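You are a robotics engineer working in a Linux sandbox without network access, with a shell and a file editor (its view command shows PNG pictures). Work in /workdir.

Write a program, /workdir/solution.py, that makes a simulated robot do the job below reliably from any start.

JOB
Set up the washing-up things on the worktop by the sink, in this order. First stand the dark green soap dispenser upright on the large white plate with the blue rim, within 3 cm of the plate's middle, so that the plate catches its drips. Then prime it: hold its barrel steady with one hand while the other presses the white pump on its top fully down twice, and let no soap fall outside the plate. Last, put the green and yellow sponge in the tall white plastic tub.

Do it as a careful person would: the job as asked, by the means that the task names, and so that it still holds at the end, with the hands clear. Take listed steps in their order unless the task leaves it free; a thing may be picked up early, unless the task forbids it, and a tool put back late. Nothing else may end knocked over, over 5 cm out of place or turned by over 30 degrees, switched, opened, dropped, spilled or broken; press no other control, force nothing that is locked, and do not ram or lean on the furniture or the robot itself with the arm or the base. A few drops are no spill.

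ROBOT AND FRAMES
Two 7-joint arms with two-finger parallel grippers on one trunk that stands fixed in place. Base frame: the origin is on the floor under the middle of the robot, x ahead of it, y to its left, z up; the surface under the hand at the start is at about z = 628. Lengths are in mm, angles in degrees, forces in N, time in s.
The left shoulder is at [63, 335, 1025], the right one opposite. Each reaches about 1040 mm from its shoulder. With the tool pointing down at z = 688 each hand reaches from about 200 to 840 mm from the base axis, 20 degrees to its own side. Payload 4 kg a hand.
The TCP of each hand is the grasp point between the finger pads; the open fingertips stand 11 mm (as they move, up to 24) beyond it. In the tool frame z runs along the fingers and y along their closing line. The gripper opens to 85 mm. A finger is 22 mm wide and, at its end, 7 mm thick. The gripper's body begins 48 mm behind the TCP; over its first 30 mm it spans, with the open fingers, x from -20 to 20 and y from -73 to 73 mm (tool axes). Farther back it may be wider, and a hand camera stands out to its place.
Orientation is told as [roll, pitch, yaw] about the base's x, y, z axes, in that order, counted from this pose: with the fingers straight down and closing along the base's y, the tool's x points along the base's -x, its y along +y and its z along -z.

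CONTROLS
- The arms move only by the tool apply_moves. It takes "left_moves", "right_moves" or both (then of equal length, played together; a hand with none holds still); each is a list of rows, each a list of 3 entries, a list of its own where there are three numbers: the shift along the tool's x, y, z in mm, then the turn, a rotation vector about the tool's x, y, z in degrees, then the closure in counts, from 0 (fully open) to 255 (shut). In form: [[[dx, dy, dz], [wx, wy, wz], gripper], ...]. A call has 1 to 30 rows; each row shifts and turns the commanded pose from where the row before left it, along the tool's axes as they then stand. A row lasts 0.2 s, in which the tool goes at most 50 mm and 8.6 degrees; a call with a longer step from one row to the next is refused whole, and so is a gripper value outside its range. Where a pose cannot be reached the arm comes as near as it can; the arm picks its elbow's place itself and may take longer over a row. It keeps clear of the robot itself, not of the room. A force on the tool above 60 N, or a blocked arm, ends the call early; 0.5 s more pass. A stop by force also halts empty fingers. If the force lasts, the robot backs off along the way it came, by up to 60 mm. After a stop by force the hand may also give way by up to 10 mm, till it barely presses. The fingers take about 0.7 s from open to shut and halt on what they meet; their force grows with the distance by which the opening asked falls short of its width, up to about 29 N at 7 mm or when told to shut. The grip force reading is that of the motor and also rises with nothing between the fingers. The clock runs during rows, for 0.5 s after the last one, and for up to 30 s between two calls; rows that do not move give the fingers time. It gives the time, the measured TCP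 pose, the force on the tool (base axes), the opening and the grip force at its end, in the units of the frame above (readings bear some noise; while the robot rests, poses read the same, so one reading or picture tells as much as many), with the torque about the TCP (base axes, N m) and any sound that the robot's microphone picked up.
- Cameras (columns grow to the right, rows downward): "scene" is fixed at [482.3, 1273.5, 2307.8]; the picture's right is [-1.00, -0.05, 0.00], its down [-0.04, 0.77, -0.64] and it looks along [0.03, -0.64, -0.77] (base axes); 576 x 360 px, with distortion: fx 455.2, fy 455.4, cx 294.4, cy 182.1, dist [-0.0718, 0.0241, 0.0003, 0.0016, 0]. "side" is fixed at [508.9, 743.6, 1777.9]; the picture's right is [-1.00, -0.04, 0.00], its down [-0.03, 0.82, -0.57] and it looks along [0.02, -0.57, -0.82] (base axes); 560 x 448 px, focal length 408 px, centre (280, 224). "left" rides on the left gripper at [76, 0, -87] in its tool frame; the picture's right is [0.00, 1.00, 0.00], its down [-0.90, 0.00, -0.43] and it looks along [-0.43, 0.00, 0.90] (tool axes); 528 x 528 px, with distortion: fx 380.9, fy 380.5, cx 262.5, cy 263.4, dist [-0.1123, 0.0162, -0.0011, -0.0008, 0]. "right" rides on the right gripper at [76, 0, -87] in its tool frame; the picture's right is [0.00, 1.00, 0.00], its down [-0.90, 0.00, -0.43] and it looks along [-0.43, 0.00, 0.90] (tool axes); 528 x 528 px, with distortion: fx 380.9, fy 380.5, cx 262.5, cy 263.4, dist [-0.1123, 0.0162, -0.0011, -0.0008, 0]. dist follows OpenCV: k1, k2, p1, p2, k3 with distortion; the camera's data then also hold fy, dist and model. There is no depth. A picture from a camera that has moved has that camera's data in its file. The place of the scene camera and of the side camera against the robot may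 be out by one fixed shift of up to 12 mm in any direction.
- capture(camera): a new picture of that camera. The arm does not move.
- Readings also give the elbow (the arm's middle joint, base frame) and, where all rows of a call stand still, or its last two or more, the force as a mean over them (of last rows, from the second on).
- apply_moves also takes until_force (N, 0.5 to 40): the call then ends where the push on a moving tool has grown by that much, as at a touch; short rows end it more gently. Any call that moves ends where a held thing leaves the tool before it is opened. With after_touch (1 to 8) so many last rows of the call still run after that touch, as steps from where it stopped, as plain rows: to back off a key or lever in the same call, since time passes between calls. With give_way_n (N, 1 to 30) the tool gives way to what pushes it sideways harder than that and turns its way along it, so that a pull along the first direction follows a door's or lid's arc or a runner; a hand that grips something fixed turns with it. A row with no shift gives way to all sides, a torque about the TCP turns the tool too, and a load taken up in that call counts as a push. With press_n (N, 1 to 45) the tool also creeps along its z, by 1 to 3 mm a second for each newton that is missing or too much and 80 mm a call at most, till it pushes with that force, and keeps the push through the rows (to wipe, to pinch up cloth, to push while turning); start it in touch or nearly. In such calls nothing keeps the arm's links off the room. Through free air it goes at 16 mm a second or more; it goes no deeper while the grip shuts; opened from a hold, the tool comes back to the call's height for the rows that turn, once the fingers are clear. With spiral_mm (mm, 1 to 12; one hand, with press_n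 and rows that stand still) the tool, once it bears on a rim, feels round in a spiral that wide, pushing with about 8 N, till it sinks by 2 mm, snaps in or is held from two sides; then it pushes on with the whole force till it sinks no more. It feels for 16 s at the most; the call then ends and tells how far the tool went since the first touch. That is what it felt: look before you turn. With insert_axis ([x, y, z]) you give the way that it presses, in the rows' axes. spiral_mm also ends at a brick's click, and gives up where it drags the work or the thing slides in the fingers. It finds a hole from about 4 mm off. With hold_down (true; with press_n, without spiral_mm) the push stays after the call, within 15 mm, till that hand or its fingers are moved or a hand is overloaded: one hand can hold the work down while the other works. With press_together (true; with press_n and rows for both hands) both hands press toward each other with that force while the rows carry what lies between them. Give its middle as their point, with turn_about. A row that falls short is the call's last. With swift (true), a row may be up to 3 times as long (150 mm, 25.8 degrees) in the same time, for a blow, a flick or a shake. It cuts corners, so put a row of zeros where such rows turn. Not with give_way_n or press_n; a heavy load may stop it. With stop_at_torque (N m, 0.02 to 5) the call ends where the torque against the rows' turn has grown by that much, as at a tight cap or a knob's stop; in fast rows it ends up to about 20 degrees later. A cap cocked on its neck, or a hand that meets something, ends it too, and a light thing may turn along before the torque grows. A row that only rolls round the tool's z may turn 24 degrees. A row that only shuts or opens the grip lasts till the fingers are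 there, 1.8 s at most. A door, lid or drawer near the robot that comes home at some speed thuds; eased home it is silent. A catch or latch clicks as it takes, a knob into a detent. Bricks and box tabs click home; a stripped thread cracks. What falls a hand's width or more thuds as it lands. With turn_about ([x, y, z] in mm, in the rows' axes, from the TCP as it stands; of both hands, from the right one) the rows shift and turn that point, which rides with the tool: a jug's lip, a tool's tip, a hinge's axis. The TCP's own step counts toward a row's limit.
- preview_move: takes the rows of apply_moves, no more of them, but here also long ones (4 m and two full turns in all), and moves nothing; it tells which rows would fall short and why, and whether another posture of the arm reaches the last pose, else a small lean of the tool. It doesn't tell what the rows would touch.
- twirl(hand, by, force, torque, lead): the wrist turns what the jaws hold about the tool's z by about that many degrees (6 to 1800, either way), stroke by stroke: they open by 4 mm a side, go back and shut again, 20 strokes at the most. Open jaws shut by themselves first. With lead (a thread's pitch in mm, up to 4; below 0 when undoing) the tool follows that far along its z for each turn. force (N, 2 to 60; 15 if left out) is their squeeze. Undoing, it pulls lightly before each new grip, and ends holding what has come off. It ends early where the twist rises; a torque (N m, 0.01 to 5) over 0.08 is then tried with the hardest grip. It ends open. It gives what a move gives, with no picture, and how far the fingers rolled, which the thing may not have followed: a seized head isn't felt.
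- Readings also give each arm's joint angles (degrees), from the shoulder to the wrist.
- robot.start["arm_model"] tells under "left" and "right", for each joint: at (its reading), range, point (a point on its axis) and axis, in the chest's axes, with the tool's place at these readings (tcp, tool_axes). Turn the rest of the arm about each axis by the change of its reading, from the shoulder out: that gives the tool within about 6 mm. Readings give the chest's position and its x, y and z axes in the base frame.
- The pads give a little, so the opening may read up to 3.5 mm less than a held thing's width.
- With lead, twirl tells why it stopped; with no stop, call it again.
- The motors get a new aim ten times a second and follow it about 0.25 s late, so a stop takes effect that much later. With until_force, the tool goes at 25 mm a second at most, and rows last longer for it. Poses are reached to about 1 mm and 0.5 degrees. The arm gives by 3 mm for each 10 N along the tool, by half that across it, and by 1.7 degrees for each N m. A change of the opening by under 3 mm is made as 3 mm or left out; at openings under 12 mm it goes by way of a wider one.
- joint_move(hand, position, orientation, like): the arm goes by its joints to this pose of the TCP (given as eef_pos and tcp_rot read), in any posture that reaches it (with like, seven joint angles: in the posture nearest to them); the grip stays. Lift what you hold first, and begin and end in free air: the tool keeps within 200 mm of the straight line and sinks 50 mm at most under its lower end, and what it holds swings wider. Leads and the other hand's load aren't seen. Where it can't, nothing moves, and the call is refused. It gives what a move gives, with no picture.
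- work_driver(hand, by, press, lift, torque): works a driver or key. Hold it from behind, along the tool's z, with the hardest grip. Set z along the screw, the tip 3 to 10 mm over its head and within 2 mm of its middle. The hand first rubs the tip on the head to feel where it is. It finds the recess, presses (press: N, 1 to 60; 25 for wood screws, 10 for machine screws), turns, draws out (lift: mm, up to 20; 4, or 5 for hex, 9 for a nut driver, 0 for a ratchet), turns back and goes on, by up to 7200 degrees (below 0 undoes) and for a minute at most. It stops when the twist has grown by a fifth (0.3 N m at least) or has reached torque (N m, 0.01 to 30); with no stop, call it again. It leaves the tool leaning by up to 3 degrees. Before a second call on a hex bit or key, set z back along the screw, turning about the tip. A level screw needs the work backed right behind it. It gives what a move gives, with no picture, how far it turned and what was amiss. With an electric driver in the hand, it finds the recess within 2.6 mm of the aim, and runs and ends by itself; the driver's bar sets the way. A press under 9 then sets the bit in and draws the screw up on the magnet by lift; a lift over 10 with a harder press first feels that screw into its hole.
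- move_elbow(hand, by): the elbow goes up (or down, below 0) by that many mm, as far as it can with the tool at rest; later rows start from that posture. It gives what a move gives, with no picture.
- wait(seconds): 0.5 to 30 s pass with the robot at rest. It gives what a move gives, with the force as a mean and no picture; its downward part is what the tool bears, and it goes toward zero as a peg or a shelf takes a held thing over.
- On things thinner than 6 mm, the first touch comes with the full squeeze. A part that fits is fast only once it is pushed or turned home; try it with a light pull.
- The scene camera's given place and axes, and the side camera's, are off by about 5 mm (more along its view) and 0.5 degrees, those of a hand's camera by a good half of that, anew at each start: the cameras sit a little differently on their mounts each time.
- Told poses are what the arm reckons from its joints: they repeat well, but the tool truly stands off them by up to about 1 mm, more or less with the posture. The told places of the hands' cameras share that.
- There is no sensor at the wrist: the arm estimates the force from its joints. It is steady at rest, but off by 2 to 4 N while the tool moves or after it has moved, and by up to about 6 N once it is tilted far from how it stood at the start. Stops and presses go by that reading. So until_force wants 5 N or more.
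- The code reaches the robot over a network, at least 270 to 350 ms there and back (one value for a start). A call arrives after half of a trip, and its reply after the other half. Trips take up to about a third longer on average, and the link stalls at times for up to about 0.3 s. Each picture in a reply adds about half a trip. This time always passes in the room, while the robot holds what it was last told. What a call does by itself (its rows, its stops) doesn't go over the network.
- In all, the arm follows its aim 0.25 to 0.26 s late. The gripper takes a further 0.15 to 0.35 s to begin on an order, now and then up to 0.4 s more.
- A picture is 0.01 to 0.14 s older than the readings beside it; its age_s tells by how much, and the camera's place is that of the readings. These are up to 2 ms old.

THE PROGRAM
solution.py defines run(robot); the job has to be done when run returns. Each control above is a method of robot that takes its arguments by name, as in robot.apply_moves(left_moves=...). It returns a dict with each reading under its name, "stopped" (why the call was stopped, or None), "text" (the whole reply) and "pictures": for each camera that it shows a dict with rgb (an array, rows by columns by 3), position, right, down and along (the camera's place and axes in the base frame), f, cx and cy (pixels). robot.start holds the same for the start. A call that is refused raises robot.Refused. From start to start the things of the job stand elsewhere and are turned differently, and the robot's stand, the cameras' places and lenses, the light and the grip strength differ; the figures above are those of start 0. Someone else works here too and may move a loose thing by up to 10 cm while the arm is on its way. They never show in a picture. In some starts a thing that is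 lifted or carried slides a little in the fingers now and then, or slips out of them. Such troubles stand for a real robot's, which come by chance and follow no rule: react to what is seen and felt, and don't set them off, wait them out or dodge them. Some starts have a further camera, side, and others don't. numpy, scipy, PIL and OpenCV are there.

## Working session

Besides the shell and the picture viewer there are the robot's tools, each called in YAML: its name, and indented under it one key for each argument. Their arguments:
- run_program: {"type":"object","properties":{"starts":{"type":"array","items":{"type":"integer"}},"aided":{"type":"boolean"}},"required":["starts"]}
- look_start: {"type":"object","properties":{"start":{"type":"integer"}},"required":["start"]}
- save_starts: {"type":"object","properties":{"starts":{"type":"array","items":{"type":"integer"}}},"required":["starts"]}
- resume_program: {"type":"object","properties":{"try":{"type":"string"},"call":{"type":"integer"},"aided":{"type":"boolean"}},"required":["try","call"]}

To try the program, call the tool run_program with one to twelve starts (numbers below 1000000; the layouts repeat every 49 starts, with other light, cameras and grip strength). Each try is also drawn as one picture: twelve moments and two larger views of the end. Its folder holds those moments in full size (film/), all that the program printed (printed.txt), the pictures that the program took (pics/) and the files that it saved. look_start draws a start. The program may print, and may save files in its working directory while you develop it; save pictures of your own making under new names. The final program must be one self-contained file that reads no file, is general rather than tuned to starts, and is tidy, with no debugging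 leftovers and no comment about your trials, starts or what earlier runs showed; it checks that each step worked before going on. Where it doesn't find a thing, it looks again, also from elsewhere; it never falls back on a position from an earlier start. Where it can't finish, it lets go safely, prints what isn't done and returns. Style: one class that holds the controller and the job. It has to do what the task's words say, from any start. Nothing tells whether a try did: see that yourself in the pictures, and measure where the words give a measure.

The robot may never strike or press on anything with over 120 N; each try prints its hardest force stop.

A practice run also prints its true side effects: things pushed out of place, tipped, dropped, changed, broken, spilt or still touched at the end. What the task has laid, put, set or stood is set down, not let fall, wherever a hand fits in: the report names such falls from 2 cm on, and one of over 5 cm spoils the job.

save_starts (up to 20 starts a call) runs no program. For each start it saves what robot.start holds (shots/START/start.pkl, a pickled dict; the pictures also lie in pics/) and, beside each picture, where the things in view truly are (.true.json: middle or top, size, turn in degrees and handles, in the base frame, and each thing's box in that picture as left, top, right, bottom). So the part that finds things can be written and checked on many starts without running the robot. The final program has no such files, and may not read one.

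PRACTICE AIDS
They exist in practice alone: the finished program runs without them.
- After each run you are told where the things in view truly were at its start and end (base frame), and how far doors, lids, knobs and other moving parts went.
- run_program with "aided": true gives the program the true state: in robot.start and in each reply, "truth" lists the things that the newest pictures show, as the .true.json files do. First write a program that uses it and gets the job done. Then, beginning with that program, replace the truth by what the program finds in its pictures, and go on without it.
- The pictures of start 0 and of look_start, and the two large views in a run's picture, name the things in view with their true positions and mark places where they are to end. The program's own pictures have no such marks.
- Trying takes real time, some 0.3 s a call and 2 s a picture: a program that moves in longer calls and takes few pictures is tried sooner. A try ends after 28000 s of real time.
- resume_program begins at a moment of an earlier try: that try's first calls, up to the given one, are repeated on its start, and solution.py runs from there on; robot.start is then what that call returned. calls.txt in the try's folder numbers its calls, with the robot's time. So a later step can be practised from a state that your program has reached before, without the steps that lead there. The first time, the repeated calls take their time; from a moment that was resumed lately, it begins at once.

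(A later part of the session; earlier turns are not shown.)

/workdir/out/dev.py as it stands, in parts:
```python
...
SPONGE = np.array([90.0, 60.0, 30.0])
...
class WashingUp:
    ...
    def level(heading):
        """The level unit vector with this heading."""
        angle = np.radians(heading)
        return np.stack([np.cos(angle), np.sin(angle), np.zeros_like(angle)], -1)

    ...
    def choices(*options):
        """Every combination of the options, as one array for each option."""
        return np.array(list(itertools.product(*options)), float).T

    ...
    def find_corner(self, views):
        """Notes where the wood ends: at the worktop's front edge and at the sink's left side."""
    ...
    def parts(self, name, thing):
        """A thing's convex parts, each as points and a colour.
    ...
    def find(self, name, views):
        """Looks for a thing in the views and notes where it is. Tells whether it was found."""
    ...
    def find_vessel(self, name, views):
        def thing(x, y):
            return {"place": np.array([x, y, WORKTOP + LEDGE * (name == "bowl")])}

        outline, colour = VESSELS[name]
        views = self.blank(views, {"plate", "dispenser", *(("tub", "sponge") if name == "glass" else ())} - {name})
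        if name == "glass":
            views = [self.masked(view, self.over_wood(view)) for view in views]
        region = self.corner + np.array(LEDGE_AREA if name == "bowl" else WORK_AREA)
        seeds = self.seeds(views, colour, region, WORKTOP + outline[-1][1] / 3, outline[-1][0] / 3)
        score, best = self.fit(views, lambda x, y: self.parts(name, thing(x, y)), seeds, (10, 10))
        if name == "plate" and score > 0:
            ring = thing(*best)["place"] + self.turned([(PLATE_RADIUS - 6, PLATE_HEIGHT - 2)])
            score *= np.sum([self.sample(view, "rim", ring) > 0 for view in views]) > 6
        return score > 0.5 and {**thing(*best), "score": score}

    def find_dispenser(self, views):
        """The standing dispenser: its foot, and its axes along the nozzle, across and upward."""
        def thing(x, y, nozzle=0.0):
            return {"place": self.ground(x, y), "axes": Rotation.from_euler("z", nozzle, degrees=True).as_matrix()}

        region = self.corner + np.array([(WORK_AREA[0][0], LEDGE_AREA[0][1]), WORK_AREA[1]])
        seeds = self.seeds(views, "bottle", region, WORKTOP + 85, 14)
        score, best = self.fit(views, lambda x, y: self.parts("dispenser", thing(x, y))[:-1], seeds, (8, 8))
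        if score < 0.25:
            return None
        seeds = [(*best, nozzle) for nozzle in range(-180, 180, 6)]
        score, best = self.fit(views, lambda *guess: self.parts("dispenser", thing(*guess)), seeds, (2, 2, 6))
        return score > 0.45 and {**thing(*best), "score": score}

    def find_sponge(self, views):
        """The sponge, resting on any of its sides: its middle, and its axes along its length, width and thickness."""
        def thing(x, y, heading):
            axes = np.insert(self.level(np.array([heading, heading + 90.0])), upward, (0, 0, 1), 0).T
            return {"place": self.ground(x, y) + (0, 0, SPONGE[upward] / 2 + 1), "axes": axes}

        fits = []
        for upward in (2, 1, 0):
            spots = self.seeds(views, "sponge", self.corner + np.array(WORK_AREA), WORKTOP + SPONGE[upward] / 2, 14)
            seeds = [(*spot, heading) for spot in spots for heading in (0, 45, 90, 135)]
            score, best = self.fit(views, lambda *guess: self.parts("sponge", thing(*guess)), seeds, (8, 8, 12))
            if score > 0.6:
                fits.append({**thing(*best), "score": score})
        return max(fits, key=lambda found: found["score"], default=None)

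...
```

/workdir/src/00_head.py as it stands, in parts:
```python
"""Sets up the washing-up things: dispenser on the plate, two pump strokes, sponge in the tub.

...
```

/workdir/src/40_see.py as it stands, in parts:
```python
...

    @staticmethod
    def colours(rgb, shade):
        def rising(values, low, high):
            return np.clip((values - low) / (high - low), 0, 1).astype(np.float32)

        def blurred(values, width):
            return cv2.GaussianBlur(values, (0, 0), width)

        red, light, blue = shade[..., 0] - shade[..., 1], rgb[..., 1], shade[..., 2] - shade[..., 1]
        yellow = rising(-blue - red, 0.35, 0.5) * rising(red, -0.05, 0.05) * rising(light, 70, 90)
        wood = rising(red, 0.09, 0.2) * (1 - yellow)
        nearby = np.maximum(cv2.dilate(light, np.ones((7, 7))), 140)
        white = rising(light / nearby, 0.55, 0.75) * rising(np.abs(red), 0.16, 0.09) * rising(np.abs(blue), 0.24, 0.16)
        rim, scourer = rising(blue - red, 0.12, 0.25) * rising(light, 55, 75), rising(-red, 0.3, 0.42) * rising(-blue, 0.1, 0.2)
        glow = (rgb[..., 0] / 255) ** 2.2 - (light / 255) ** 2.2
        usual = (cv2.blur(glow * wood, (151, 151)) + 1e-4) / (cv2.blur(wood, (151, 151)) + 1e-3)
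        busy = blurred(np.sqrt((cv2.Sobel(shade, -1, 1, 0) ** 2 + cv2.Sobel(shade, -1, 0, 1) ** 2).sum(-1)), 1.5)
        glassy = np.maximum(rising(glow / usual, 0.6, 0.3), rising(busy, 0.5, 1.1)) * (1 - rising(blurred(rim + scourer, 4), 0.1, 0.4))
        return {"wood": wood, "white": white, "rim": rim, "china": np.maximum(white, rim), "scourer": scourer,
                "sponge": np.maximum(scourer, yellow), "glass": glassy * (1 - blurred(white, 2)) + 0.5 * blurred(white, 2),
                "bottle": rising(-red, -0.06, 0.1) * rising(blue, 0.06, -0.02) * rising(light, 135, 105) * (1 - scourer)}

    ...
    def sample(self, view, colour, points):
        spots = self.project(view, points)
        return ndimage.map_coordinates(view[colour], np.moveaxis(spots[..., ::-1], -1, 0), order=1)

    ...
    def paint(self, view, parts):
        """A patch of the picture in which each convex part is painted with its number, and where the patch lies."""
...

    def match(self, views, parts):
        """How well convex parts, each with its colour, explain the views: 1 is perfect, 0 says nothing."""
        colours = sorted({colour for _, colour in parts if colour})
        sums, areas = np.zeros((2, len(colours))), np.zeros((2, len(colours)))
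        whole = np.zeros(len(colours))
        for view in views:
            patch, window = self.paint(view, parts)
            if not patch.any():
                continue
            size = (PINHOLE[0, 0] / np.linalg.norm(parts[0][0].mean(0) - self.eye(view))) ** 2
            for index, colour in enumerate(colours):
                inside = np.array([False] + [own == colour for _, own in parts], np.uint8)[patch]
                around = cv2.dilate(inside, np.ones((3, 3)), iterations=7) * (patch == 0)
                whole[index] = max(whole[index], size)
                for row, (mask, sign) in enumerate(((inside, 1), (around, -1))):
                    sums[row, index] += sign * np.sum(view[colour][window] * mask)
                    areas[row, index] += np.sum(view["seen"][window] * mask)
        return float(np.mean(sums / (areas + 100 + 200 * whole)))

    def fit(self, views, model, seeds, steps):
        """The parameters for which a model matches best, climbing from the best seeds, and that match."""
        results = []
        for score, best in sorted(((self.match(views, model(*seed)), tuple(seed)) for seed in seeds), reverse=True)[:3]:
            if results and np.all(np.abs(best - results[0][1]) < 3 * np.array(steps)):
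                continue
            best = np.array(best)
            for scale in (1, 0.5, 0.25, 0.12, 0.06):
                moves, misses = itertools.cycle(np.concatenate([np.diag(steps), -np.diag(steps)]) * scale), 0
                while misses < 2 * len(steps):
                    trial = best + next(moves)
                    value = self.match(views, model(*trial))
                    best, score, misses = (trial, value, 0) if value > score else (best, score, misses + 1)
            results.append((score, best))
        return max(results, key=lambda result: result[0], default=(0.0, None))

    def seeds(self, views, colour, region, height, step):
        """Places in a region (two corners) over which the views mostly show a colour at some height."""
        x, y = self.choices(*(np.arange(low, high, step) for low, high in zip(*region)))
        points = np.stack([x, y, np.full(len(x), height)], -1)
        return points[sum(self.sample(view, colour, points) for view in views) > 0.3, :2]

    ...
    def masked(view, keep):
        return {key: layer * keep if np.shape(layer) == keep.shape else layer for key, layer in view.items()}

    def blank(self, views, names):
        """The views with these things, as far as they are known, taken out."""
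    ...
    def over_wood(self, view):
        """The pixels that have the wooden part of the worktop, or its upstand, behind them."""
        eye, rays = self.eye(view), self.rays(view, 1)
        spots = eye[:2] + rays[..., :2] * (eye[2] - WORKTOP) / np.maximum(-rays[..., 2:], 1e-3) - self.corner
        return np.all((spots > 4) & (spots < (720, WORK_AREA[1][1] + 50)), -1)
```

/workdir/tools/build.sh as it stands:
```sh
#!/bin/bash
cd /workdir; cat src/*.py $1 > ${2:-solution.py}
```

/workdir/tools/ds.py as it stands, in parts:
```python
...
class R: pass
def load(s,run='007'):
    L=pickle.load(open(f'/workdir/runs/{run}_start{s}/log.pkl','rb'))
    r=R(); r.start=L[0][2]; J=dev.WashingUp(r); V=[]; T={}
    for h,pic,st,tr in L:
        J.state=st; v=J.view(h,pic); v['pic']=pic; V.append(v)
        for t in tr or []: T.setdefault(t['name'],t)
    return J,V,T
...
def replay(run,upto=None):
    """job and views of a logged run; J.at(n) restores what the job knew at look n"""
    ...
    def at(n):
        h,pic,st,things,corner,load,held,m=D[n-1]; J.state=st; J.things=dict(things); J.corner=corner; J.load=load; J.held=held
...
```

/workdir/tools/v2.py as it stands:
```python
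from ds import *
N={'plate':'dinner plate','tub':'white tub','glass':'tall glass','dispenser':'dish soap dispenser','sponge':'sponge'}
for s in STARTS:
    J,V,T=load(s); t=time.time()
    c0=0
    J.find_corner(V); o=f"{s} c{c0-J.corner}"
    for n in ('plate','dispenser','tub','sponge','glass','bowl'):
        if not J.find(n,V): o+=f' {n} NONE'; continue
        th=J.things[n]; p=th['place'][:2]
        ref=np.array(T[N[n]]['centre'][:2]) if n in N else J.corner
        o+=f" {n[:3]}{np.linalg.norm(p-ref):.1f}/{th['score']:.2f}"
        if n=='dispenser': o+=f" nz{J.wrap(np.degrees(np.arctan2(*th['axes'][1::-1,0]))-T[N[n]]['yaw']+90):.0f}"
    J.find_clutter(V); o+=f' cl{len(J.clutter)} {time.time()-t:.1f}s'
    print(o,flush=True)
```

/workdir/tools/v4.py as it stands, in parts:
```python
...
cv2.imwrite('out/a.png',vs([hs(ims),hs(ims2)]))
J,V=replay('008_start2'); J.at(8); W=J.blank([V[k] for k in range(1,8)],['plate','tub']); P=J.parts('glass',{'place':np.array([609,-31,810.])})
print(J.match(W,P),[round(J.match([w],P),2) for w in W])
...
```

View /workdir/out/a.png

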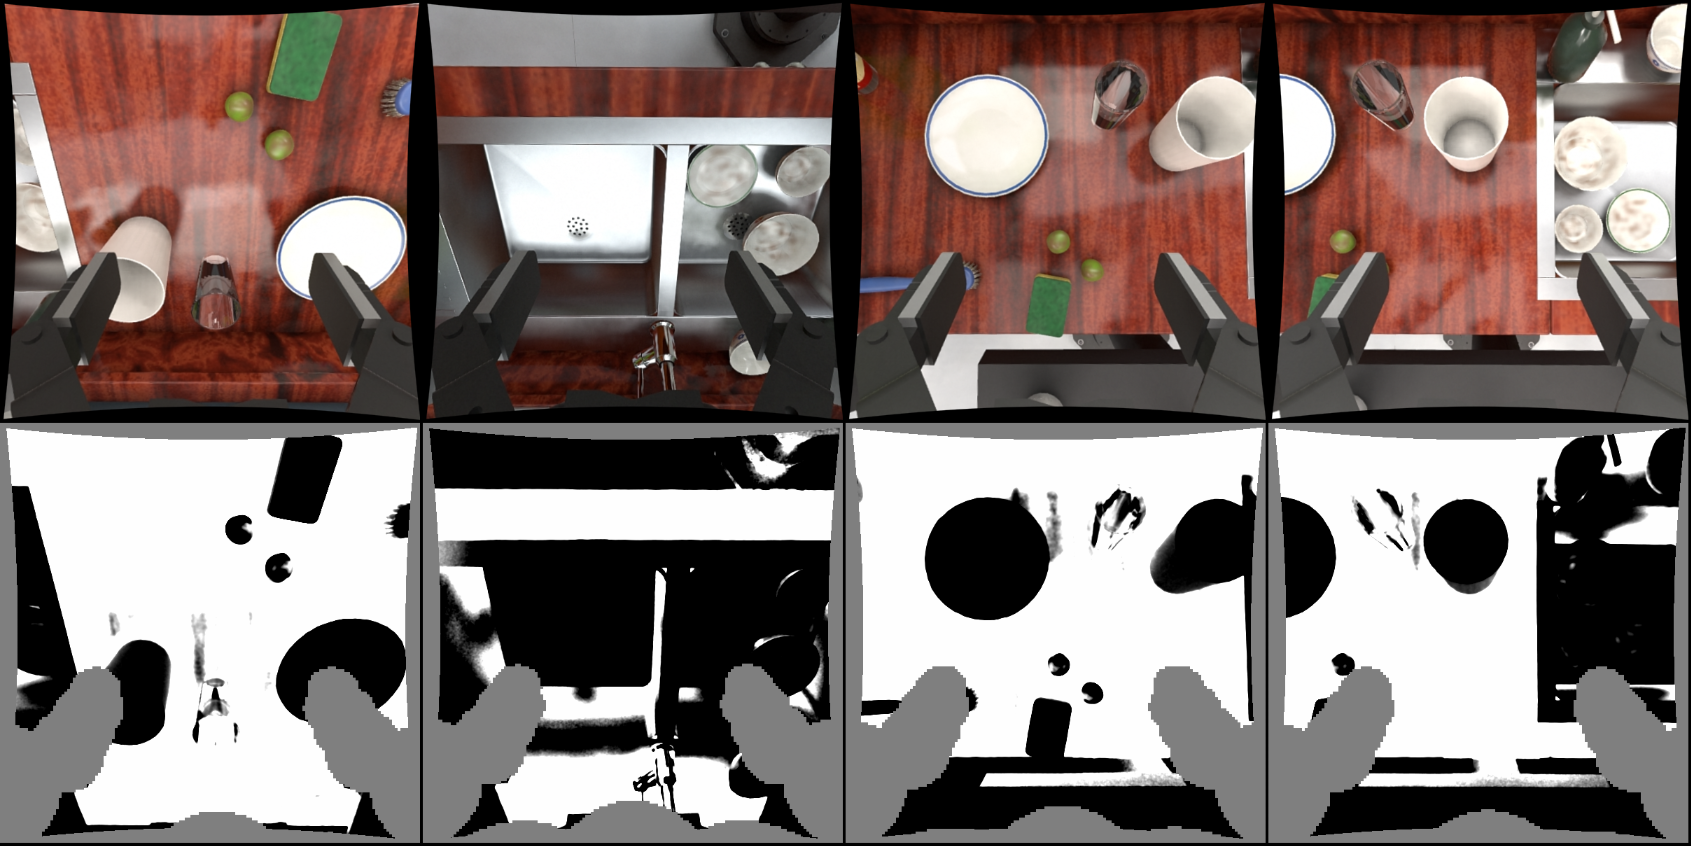

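```bash
cd /workdir && python - <<'EOF'
p='/workdir/src/40_see.py'; s=open(p).read()
a=s.index("            best = np.array(best)\n"); b=s.index("            results.append((score, best))")
s=s[:a]+'''            for scale in (1, 0.4):
                simplex = best + np.vstack([np.zeros(len(steps)), np.diag(steps) * scale])
                found = optimize.minimize(lambda guess: -self.match(views, model(*guess)), best, method="Nelder-Mead",
                                          options={"initial_simplex": simplex, "xatol": 0.2, "fatol": 1e-3, "maxfev": 150})
                score, best = -found.fun, found.x
'''+s[b:]
s=s.replace("wood = rising(red, 0.09, 0.2) * (1 - yellow)","wood = rising(red, 0.09, 0.2) * rising(rgb[..., 0] - light, 12, 22) * (1 - yellow)")
open(p,'w').write(s)
p='/workdir/src/45_find.py'; s=open(p).read()
a=s.index('        if name == "plate" and score > 0:'); b=s.index("        return score > 0.5 and")
s=s[:a]+s[b:]
s=s.replace('return score > 0.5 and {**thing','return score > (0.36 if name == "glass" else 0.55) and {**thing').replace("if score < 0.25:","if score < 0.2:").replace("return score > 0.45 and","return score > 0.3 and")
open(p,'w').write(s)
EOF
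tools/build.sh "" out/dev.py; python tools/v2.py | cut -c1-230; python tools/v5.py
```

```text
5 c[-300.  -54.] pla0.7/0.96 dis1.3/0.74 nz-0 tub0.7/0.92 spo0.0/0.85 gla0.8/0.56 bow567.9/0.83 cl8 2.5s
46 c[-251.  145.] pla2.0/0.92 dis0.9/0.77 nz-2 tub0.8/0.75 spo2.1/0.82 gla1.9/0.49 bow567.4/0.82 cl8 2.3s
31 c[-300.   95.] pla0.7/0.96 dis2.6/0.81 nz-1 tub0.6/0.79 spo1.2/0.87 gla2.4/0.54 bow569.0/0.83 cl8 2.6s
37 c[-298.   47.] pla3.5/0.95 dis3.5/0.79 nz-0 tub4.8/0.83 spo2.7/0.82 gla2.4/0.49 bow567.2/0.80 cl7 2.8s
21 c[-299.   47.] pla1.3/0.95 dis2.4/0.53 nz-51 tub1.3/0.73 spo0.4/0.86 gla0.3/0.53 bow568.6/0.82 cl6 2.7s
1 c[-252.   96.] pla0.8/0.95 dis1.2/0.73 nz1 tub0.5/0.86 spo1.5/0.90 gla0.9/0.53 bow566.2/0.85 cl8 2.5s
9 c[-301.  145.] pla2.0/0.95 dis1.5/0.73 nz3 tub1.3/0.91 spo2.8/0.83 gla0.3/0.54 bow567.0/0.82 cl7 2.2s
32 c[-253.   96.] pla0.6/0.94 dis1.2/0.78 nz0 tub1.6/0.86 spo2.4/0.86 gla2.9/0.52 bow566.4/0.83 cl7 2.8s
23 c[-252.   45.] pla0.8/0.94 dis4.3/0.65 nz0 tub2.0/0.88 spo0.9/0.86 gla0.8/0.53 bow563.7/0.80 cl7 2.5s
67 c[-253.  196.] pla0.6/0.92 dis0.9/0.71 nz0 tub2.3/0.88 spo2.6/0.85 gla2.9/0.51 bow567.7/0.84 cl8 2.3s
89 c[-253.   45.] pla1.9/0.94 dis1.8/0.69 nz2 tub1.0/0.88 spo2.2/0.86 gla2.1/0.55 bow565.5/0.79 cl6 2.6s
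124 c[-251.   47.] pla0.9/0.93 dis2.0/0.77 nz-0 tub1.6/0.85 spo1.2/0.86 gla1.7/0.53 bow566.1/0.81 cl8 2.3s
True {'place': array([605.6, -29.3, 810. ]), 'score': np.float64(0.5131757731914105)} (np.float64(0.26620226674166425), array([324.2,  -3.2]))
[ 0.1 -0.3] 0.7679331322339933
[ 3.1 -0.9] 0.6754322270662316
False {'place': array([479.9, 199.7, 810. ]), 'score': np.float64(0.8752143400712954)} True {'place': array([478.4, 194.9, 818. ]), 'axes': array([[ 1. ,  0.3,  0. ],
       [-0.3,  1. , -0. ],
       [-0. ,  0. ,  1. ]]), 'score': np.float64(0.4033765191324289)}
True {'place': array([699.9, 204.7, 810. ]), 'score': np.float64(0.5452112886023583)} (np.float64(0.24655275803450233), array([869.9, 297.3]))
[-1.6  1.1] 0.6805161227982477
[ 5.8 -3.3] 0.6653813172276823
True {'place': array([701.3, 170. , 810. ]), 'score': np.float64(0.4282393158769164)} (np.float64(0.26526133521839684), array([871.2, 131.4]))
[0.5 1. ] 0.5817100749573313
[4.9 1.8] 0.6675609087993851
5 0.26; 46 0.17; 31 0.51; 37 0.19; 21 0.26; 1 0.2; 9 0.21; 32 0.23; 23 0.23; 67 0.27; 89 0.18; 124 0.22; 
```

```bash
cd /workdir && cat > tools/v6.py <<'EOF'
from ds import *
import scipy; print(scipy.__version__)
J,V=replay('008_start2'); J.at(11)
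W=J.blank([V[11]],['dispenser']); print(J.match(W,J.parts('plate',J.things['plate'])),J.match([V[11]],J.parts('plate',J.things['plate'])))
sd=J.seeds(W,'china',J.corner+np.array(dev.WORK_AREA),819,36); print([(p.round(),round(J.match(W,J.parts('plate',{'place':np.array([*p,810.])})),2)) for p in sd])
J,V,T=load(31); J.find_corner(V)
for n in ('plate','dispenser','tub','sponge','glass'): J.find(n,V)
W=[J.masked(v,J.over_wood(v)) for v in J.blank(V,J.things)]
sd=J.seeds(W,'glass',J.corner+np.array(dev.WORK_AREA),850,14)
print(J.fit(W,lambda x,y:J.parts('glass',{'place':np.array([x,y,810.])}),sd,(10,10)),J.corner,J.things)
EOF
python tools/v6.py
```

```text
1.16.1
0.9554735345227099 0.8621702930732539
[(array([253., -25.]), 0.07), (array([253.,  11.]), 0.07), (array([253., 227.]), 0.0), (array([253., 263.]), 0.01), (array([253., 299.]), -0.0), (array([253., 335.]), -0.04), (array([253., 371.]), 0.2), (array([253., 407.]), 0.2), (array([253., 443.]), 0.19), (array([397., 155.]), 0.1), (array([397., 191.]), 0.15), (array([397., 227.]), 0.13), (array([397., 263.]), 0.09), (array([433., 119.]), 0.13), (array([433., 155.]), 0.15), (array([433., 227.]), 0.2), (array([433., 263.]), 0.19), (array([433., 299.]), 0.13), (array([469., 119.]), 0.15), (array([469., 263.]), 0.19), (array([469., 299.]), 0.15), (array([505., -97.]), 0.15), (array([505.,  47.]), 0.02), (array([505., 119.]), 0.18), (array([505., 263.]), 0.15), (array([505., 299.]), 0.11), (array([541., -97.]), 0.45), (array([541., 119.]), 0.1), (array([541., 155.]), 0.05), (array([541., 227.]), 0.11), (array([541., 263.]), 0.06), (array([577., -97.]), 0.37), (array([577., 155.]), -0.05), (array([577., 191.]), 0.03), (array([577., 227.]), 0.08), (array([577., 263.]), 0.03), (array([613., -97.]), 0.25), (array([649., -97.]),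 0.13), (array([649., 191.]), 0.06), (array([649., 227.]), 0.16), (array([685., 191.]), 0.1), (array([685., 227.]), 0.18), (array([685., 263.]), 0.18), (array([721., 227.]), 0.46), (array([721., 263.]), 0.41), (array([757., 263.]), 0.13)]
(np.float64(0.5057574783603289), array([860.2, -70.9])) [300. -95.] {'plate': {'place': array([612.3, 264.8, 810. ]), 'score': np.float64(0.9638946257395532)}, 'dispenser': {'place': array([ 818. , -217.4,  814. ]), 'axes': array([[-0.9,  0.3,  0. ],
       [-0.3, -0.9, -0. ],
       [-0. ,  0. ,  1. ]]), 'score': np.float64(0.8114477005140541)}, 'tub': {'place': array([809.5, -45.4, 810. ]), 'score': np.float64(0.7911603062718229)}, 'sponge': {'place': array([392.8, 167.2, 826. ]), 'axes': array([[ 0.4, -0.9,  0. ],
       [ 0.9,  0.4,  0. ],
       [ 0. ,  0. ,  1. ]]), 'score': np.float64(0.8687909043827875)}, 'glass': {'place': array([702. , -65.3, 810. ]), 'score': np.float64(0.5376100121323394)}}
```

```bash
cd /workdir && python - <<'EOF'
p='/workdir/src/40_see.py'; s=open(p).read()
a=s.index("    def match(self"); b=s.index("    @staticmethod\n    def masked")
s=s[:a]+'''    def match(self, views, parts):
        """How well convex parts, each with its colour, explain the views: 1 is perfect, 0 says nothing."""
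        colours = sorted({colour for _, colour in parts if colour})
        agreed, seen, whole = np.zeros((3, 2, len(colours)))
        for view in views:
            patch, window = self.paint(view, parts)
            for index, colour in enumerate(colours if patch.any() else ()):
                inside = np.array([False] + [own == colour for _, own in parts], np.uint8)[patch]
                around = cv2.dilate(inside, np.ones((3, 3)), iterations=7) * (patch == 0)
                for row, (mask, sign) in enumerate(((inside, 1), (around, -1))):
                    agreed[row, index] += sign * np.sum(view[colour][window] * mask)
                    seen[row, index] += np.sum(view["seen"][window] * mask)
                    whole[row, index] += np.count_nonzero(mask)
        return float(np.mean(agreed / (0.85 * seen + 0.15 * whole + 150)))

    def fit(self, views, model, seeds, steps):
        """The best match of a model and its parameters, climbing from the best seeds."""
        results, begun = [], []
        for _, best in sorted(((self.match(views, model(*seed)), tuple(seed)) for seed in seeds), reverse=True)[:12]:
            if len(begun) == 3 or any(np.all(np.abs(np.subtract(best, seed)) < 5 * np.array(steps)) for seed in begun):
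                continue
            begun.append(best)
            for scale in (1, 0.4):
                simplex = best + np.vstack([np.zeros(len(steps)), np.diag(steps) * scale])
                found = optimize.minimize(lambda guess: -self.match(views, model(*guess)), best, method="Nelder-Mead",
                                          options={"initial_simplex": simplex, "xatol": 0.2, "fatol": 1e-3, "maxfev": 150})
                best = found.x
            if np.all(np.abs(best - begun[-1])[:2] < 45):
                results.append((-found.fun, best))
        return max(results, key=lambda result: result[0], default=(0.0, None))

    def seeds(self, views, colour, region, height, radius):
        """Places in a region (two corners) around which the views mostly show a colour at some height."""
        x, y = self.choices(*(np.arange(low, high, np.clip(radius / 3, 12, 25)) for low, high in zip(*region)))
        points = np.stack([x, y, np.full(len(x), height)], -1)
        around = points[:, None] + 0.6 * radius * self.level(np.arange(0, 360, 45.0))
        rating = sum(self.sample(view, colour, around).mean(1) for view in views)
        return points[[index for index in np.argsort(-rating)[:250] if rating[index] > 0.1], :2]

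'''+s[b:]
open(p,'w').write(s)
p='/workdir/src/45_find.py'; s=open(p).read()
s=s.replace("outline[-1][1] / 3, outline[-1][0] / 3)","outline[-1][1] / 3, outline[-1][0])").replace("WORKTOP + 85, 14)","WORKTOP + 85, 36)").replace("WORKTOP + SPONGE[upward] / 2, 14)","WORKTOP + SPONGE[upward] / 2, 20)")
open(p,'w').write(s)
EOF
sed -i "s/850,14)/850,41)/" tools/v5.py
tools/build.sh "" out/dev.py; python tools/v2.py | cut -c1-230; python tools/v5.py | cut -c1-200
```

```text
5 c[-300.  -54.] pla0.5/0.93 dis1.5/0.71 nz-1 tub0.7/0.90 spo0.3/0.82 gla0.8/0.56 bow567.9/0.77 cl8 3.0s
46 c[-251.  145.] pla2.0/0.90 dis0.6/0.79 nz-0 tub0.8/0.72 spo1.9/0.79 gla1.4/0.45 bow567.4/0.79 cl8 2.7s
31 c[-300.   95.] pla0.6/0.95 dis2.5/0.80 nz-1 tub0.6/0.77 spo1.1/0.85 gla2.4/0.44 bow568.7/0.83 cl8 3.2s
37 c[-298.   47.] pla3.5/0.92 dis3.3/0.74 nz-1 tub4.8/0.82 spo2.5/0.83 gla2.2/0.49 bow567.1/0.76 cl7 2.8s
21 c[-299.   47.] pla1.3/0.92 dis3.0/0.50 nz16 tub1.3/0.71 spo0.3/0.84 gla0.3/0.47 bow568.7/0.80 cl6 3.4s
1 c[-252.   96.] pla0.7/0.93 dis1.5/0.72 nz2 tub0.4/0.82 spo1.4/0.83 gla0.9/0.50 bow566.2/0.84 cl8 3.0s
9 c[-301.  145.] pla2.1/0.94 dis1.7/0.74 nz2 tub1.3/0.86 spo2.7/0.79 gla0.3/0.52 bow566.2/0.81 cl7 3.2s
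32 c[-253.   96.] pla0.7/0.91 dis0.9/0.76 nz1 tub1.6/0.83 spo2.9/0.77 gla2.9/0.48 bow566.1/0.82 cl7 3.0s
23 c[-252.   45.] pla0.7/0.91 dis5.3/0.63 nz-0 tub2.0/0.87 spo0.9/0.83 gla0.8/0.53 bow562.2/0.77 cl7 3.1s
67 c[-253.  196.] pla0.7/0.90 dis0.9/0.72 nz0 tub2.4/0.86 spo2.9/0.81 gla2.8/0.48 bow567.8/0.84 cl8 2.8s
89 c[-253.   45.] pla1.9/0.91 dis1.4/0.67 nz1 tub1.1/0.83 spo2.2/0.79 gla2.1/0.55 bow565.7/0.78 cl6 3.1s
124 c[-251.   47.] pla1.0/0.90 dis1.4/0.72 nz-0 tub1.6/0.84 spo1.0/0.78 gla2.1/0.49 bow566.6/0.77 cl8 2.9s
True {'place': array([605.7, -29.4, 810. ]), 'score': np.float64(0.46950921388479105)} (np.float64(0.24790923497790285), array([324.2,  -3.2]))
[ 0.2 -0.2] 0.7468262345628471
[ 3.2 -1. ] 0.8547167610245039
True {'place': array([479.9, 199.9, 810. ]), 'score': np.float64(0.9374758785259817)} True {'place': array([478.5, 194.8, 818. ]), 'axes': array([[ 0.8,  0.6,  0. ],
       [-0.6,  0.8, -0. ],
       [-0. ,  0. ,  1. ]]), 'score': np.float64(0.43646576069129606)}
True {'place': array([700. , 204.7, 810. ]), 'score': np.float64(0.5338716089646698)} (np.float64(0.19764802672123133), array([480.8, 465.2]))
[-1.5  1.1] 0.6403885208453725
[ 7.9 -4.1] 0.7807307785664096
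True {'place': array([701. , 170.1, 810. ]), 'score': np.float64(0.38368459025044965)} (np.float64(0.28731204503228414), array([658.2, 377.5]))
[0.4 0.9] 0.5692071426132966
[4.4 1.6] 0.7970758787980123
5 0.3; 46 0.21; 31 0.27; 37 0.23; 21 0.26; 1 0.18; 9 0.19; 32 0.24; 23 0.21; 67 0.25; 89 0.22; 124 0.25; 
```

```bash
cd /workdir; ls; ls src tools runs | head -100; wc -l src/*; cat src/00_head.py src/10_kin.py
```

```text
out
pics
runs
shots
solution.py
src
start0
tools
runs:
004_start2
005_start2
006_start2
007_start1
007_start124
007_start21
007_start23
007_start31
007_start32
007_start37
007_start46
007_start5
007_start67
007_start89
007_start9
008_start2
008_start21
008_start5

src:
00_head.py
10_kin.py
20_room.py
30_move.py
40_see.py
45_find.py
50_job.py

tools:
base.py
build.sh
crop.py
cs.py
dbg.py
ds.py
e1.py
e2.py
e3.py
fake.py
gl.py
lay.py
mont.py
mp.py
off.py
rect.py
summ.py
sv.py
sv2.py
t1.py
t2.py
t3.py
t4.py
t5.py
v1.py
v2.py
v3.py
v4.py
v5.py
v6.py
   90 src/00_head.py
  140 src/10_kin.py
  114 src/20_room.py
  179 src/30_move.py
  161 src/40_see.py
  105 src/45_find.py
  364 src/50_job.py
 1153 total
"""Sets up the washing-up things: dispenser on the plate, two pump strokes, sponge in the tub.

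Lengths are in mm and angles in degrees, in the robot's base frame. A hand's pose is five numbers:
x, y, z of the TCP, the heading of the side that carries the camera, and the lean of the fingers
from straight down toward that heading. The closing line thus always lies level.
"""
import itertools

import cv2
import numpy as np
from scipy import ndimage, optimize
from scipy.spatial.transform import Rotation

HANDS = ("left", "right")
OPEN = 85.0

# The things. Outlines are (radius, height over the foot).
WORKTOP = 810.0
BARREL = ((36, 0), (38, 3), (38, 86), (15, 110))
COLLAR = ((13.8, 108), (13.8, 122))
STEM = ((5, 123), (5, 149))
HEAD = ((14.4, 149.5), (14.4, 160))
NOZZLE_LENGTH, NOZZLE_HEIGHT, NOZZLE_RADIUS, STROKE = 65.0, 153.5, 4.2, 14.0
PLATE_RADIUS, PLATE_HEIGHT, PLATE_FLOOR = 110.0, 27.0, 8.0
TUB, TUB_FLOOR = ((47.5, 0), (57.5, 130)), 4.0
GLASS = ((31, 0), (41, 118))
BOWL = ((25, 0), (48, 25), (58, 56))
SPONGE = np.array([90.0, 60.0, 30.0])
VESSELS = {"plate": (((55, 0), (PLATE_RADIUS, PLATE_HEIGHT - 2), (PLATE_RADIUS, PLATE_HEIGHT)), "china"),
           "tub": (TUB, "white"), "glass": (GLASS, "glass"), "bowl": (BOWL, "china")}

# The robot's own column, and the space that the hands keep out of until they have seen what is in it.
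TRUNK = (-70, 0, 90, 0, 1750)
UNSEEN = (((150, -1500, 0), (1500, 1500, WORKTOP + 165)), ((640, -1500, 0), (1500, 1500, 2000)))

# The kitchen's fixtures, measured from the point of the worktop's front edge that is in line with
# the sink's left side. Boxes are two corners; posts are x, y, radius, foot, top.
BOXES = (((-30, 0, -810), (700, 1500, 0)), ((-30, -1500, -810), (700, 0, 4)),
         ((577, -1500, 0), (700, 1500, 112)), ((624, -1500, 0), (900, 1500, 900)), ((380, 665, 0), (700, 1500, 260)))
POSTS = ((499, -421, 25, 0, 15), (499, -421, 19, 0, 100), (499, -421, 14, 0, 400),
         (524, -459, 25, 50, 190), (459, -452, 22, 330, 440), (419, -482, 22, 360, 450),
         (379, -514, 22, 340, 440), (341, -544, 22, 290, 400))
BAGS = ((494, 6, 63, 230, 650), (494, -54, 63, 230, 650), (494, -4, 40, 199, 230), (494, -44, 40, 199, 230),
        (493, -180, 62, 255, 630), (493, -224, 62, 255, 630), (493, -184, 38, 226, 255), (493, -220, 38, 226, 255))
BASIN = ((90, -800), (462, -29))
LEDGE = 4.0
WORK_AREA, LEDGE_AREA = ((0, 0), (570, 630)), ((450, -420), (570, 0))

# Where the hands look from at first, measured likewise, as poses.
LOOKOUTS = (("left", (170, 460, 380, 0, 28)), ("left", (240, 240, 290, 0, 50)),
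            ("right", (300, -260, 230, 0, 64)), ("right", (290, -40, 230, 10, 64)))
# Where they search for a lost thing: hand, place and slant of the view.
SEARCH = (("left", (230, 200), 10), ("left", (230, 450), 10), ("left", (420, 180), 35), ("right", (470, -60), 50),
          ("right", (480, -280), 50), ("left", (420, 430), 35))
# Side grips on the barrel as lean, height over the foot and how much they are disliked.
BARREL_GRIPS = ((80, 68, 0), (70, 64, 15), (87, 78, 25), (60, 62, 60))
STAND_OFF = 75.0

# Pictures are redrawn for this pinhole camera. MOUNTS are the shifts that a hand's camera may have
# against its told place, and PAD_EDGES the edges of an open finger that show which it is.
PICTURE = 600
PINHOLE = np.array([[380, 0, PICTURE / 2], [0, 380, PICTURE / 2], [0, 0, 1.0]])
MOUNTS = np.array(list(itertools.product(np.arange(-7, 7.1, 0.5), repeat=3)))
PAD_EDGES = (((11, 49.5, -24), (11, 48.9, 6)), ((11, 43.9, -24), (11, 43.9, 6)),
             ((11, 44.5, 8.2), (11, 48.5, 8.2)), ((11, 44.5, -26.5), (11, 48.5, -26.5)),
             ((-11, 42.6, -24), (-11, 42.6, 7)), ((-6, 42.6, 11), (6, 42.6, 11)))


class Setback(Exception):
    """A step did not go as planned."""


class WashingUp:
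    """The controller and the job."""

    def __init__(self, robot):
        self.robot = robot
        self.state = robot.start
        self.random = np.random.default_rng(0)
        self.arms = {hand: self.read_arm(hand) for hand in HANDS}
        self.asked_gap = {hand: OPEN for hand in HANDS}
        self.load = {hand: None for hand in HANDS}
        self.mount_score = {hand: -1e-6 * np.linalg.norm(MOUNTS, axis=1) for hand in HANDS}
        self.corner = None
        self.things = {}
        self.clutter = None
        self.held = {}
        self.fetched = False
        self.strokes = 0

    # ------------------------------------------------------------------ poses and kinematics

    @staticmethod
    def level(heading):
        """The level unit vector with this heading."""
        angle = np.radians(heading)
        return np.stack([np.cos(angle), np.sin(angle), np.zeros_like(angle)], -1)

    @staticmethod
    def wrap(angle):
        return (angle + 180) % 360 - 180

    @classmethod
    def axes(cls, pose):
        """The tool's axes, as columns, for poses."""
        ahead, lean = cls.level(pose[..., 3]), np.radians(pose[..., 4:5])
        x = ahead * np.cos(lean) + np.array([0, 0, 1]) * np.sin(lean)
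        z = ahead * np.sin(lean) - np.array([0, 0, 1]) * np.cos(lean)
        return np.stack([x, np.cross(z, x), z], -1)

    @classmethod
    def shifted(cls, pose, ahead=0.0, aside=0.0, up=0.0, turn=0.0):
        """Poses moved along their heading, to the left of it and upward, then turned about the vertical."""
        moved = np.array(pose, float)
        moved[..., :3] += cls.level(moved[..., 3]) * np.asarray(ahead)[..., None]
        moved[..., :3] += cls.level(moved[..., 3] + 90) * np.asarray(aside)[..., None]
        moved[..., 2] += up
        moved[..., 3] += turn
        return moved

    @staticmethod
    def spread(corners, steps):
        """Evenly spaced points along straight legs between the corners (second axis from the end)."""
        share = np.arange(1, steps + 1)[:, None] / steps
        legs = corners[..., :-1, None, :] * (1 - share) + corners[..., 1:, None, :] * share
        return np.concatenate([corners[..., :1, :], legs.reshape(*corners.shape[:-2], -1, corners.shape[-1])], -2)

    @staticmethod
    def choices(*options):
        """Every combination of the options, as one array for each option."""
        return np.array(list(itertools.product(*options)), float).T

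    def tool(self, hand):
        """The measured place and axes of a tool."""
        turn = Rotation.from_euler("xyz", self.state[f"{hand}_tcp_rot"], degrees=True).as_matrix()
        return np.array(self.state[f"{hand}_eef_pos"], float), turn @ np.diag([-1.0, 1, -1])

    def pose(self, hand):
        place, axes = self.tool(hand)
        heading = np.degrees(np.arctan2(axes[0, 1], -axes[1, 1]))
        return np.array([*place, heading, np.degrees(np.arctan2(axes[2, 0], -axes[2, 2]))])

    def joints(self, hand):
        return np.array(self.state[f"{hand}_joint angles"], float)

    def gap(self, hand):
        return min(self.state[f"{hand}_finger_gap"], OPEN)

    def read_arm(self, hand):
        """An arm's model in the base frame, restated for all joints at zero."""
        model, chest = self.state["arm_model"][hand], np.array(self.state["chest axes"]).T
        origin, direction = np.array(self.state["chest position"]), np.array(model["axis"]) @ chest.T
        arm = {"point": np.array(model["point"]) @ chest.T + origin, "tcp": chest @ model["tcp"] + origin,
               "axis": direction / np.linalg.norm(direction, axis=1, keepdims=True),
               "axes": Rotation.from_matrix(chest @ np.array(model["tool_axes"]).T).as_matrix(),
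               "range": np.array(model["range"])}
        arm["tcp"], arm["axes"], arm["point"], arm["axis"] = self.forward(arm, -np.array(model["at"]))
        return arm

    @staticmethod
    def forward(arm, joints):
        """The tool's place and axes and each joint's point and axis, for any stack of postures."""
        turn = np.broadcast_to(np.eye(3), joints.shape[:-1] + (3, 3))
        shift, points, directions = np.zeros(joints.shape[:-1] + (3,)), [], []
        for point, axis, angle in zip(arm["point"], arm["axis"], np.moveaxis(np.radians(joints), -1, 0)):
            points.append(turn @ point + shift)
            directions.append(turn @ axis)
            skew, angle = np.cross(np.eye(3), axis), np.asarray(angle)[..., None, None]
            turn = turn @ (np.eye(3) + np.sin(angle) * skew + (1 - np.cos(angle)) * (skew @ skew))
            shift = points[-1] - turn @ point
        return turn @ arm["tcp"] + shift, turn @ arm["axes"], np.stack(points, -2), np.stack(directions, -2)

    def settle(self, hand, joints, pose, rounds):
        """Brings postures to poses with the least joint motion, as the arm does. Also gives the miss."""
        wanted = self.axes(pose)
        for left in range(rounds, -1, -1):
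            place, axes, points, directions = self.forward(self.arms[hand], joints)
            miss = np.concatenate([pose[..., :3] - place, 150 * np.cross(axes, wanted, axis=-2).sum(-1)], -1)
            if not left:
                return joints, np.linalg.norm(miss, axis=-1)
            effect = np.concatenate([np.cross(directions, place[..., None, :] - points), 300 * directions], -1)
            pull = np.linalg.solve(np.swapaxes(effect, -1, -2) @ effect + 60 * np.eye(6), miss[..., None])
            step = np.degrees(effect @ pull)[..., 0]
            joints = joints + step / np.maximum(1, np.abs(step).max(-1, keepdims=True) / 25)

    def posture(self, hand, pose, swivel, flipped):
        """The joints for poses, with the elbow swung outward by swivel and the wrist either way round."""
        arm, axes = self.arms[hand], self.axes(pose)
        shoulder, elbow, wrist = arm["point"][[1, 3, 5]]
        upper, fore = np.linalg.norm(elbow - shoulder), np.linalg.norm(wrist - elbow)
        line = pose[..., :3] - axes[..., 2] * np.linalg.norm(arm["tcp"] - wrist) - shoulder
        span = np.linalg.norm(line, axis=-1, keepdims=True)
        line, span = line / span, np.clip(span, upper - fore + 1, upper + fore - 1)
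        side = np.cross([0, 0, 1], line)
        side /= np.linalg.norm(side, axis=-1, keepdims=True)
        swing = np.radians(np.asarray(swivel) * np.sign(shoulder[1]))[..., None]
        bulge = np.cross(line, side) * np.cos(swing) + side * np.sin(swing)
        along = (span ** 2 + upper ** 2 - fore ** 2) / (2 * span)
        first = (line * along + bulge * np.sqrt(upper ** 2 - along ** 2)) / upper
        second, hinge = (line * span - first * upper) / fore, np.cross(bulge, line)

        def ball_joint(turn, other_way):
            middle = np.arccos(np.clip(turn[..., 2, 2], -1, 1))
            outer = np.arctan2(turn[..., 1, 2], turn[..., 0, 2]), np.arctan2(turn[..., 2, 1], -turn[..., 2, 0])
            angles = np.degrees(np.stack([outer[0], middle, outer[1]], -1))
            return np.where(other_way(angles)[..., None], self.wrap(angles * [1, -1, 1] + [180, 0, 180]), angles)

        links = [np.stack([np.cross(hinge, link), hinge, link], -1) for link in (first, second)]
        joints = np.concatenate([
            ball_joint(links[0], lambda angles: np.abs(angles[..., 2]) > 110),
            np.degrees(np.arccos(np.sum(first * second, -1, keepdims=True))),
            ball_joint(np.swapaxes(links[1], -1, -2) @ axes @ arm["axes"].T,
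                       lambda angles: (np.abs(angles[..., 0]) > 90) != flipped)], -1)
        return self.settle(hand, joints * np.sign(arm["axis"].sum(1)), pose, 3)[0]

    def follow(self, hand, joints, path):
        """The postures that the arm goes through along paths, and how far each is from being workable."""
        postures, misses = [], []
        for pose in np.moveaxis(path, -2, 0):
            joints, miss = self.settle(hand, joints, pose, 3)
            postures.append(joints)
            misses.append(miss)
        postures = np.stack(postures, -2)
        return postures, np.maximum(np.stack(misses, -1) - 1, 0) + np.maximum(3 - self.slack(hand, postures), 0)

    def slack(self, hand, joints):
        """How far postures are from the nearest joint limit."""
        low, high = self.arms[hand]["range"].T
        return np.minimum(joints - low, high - joints).min(-1)
```

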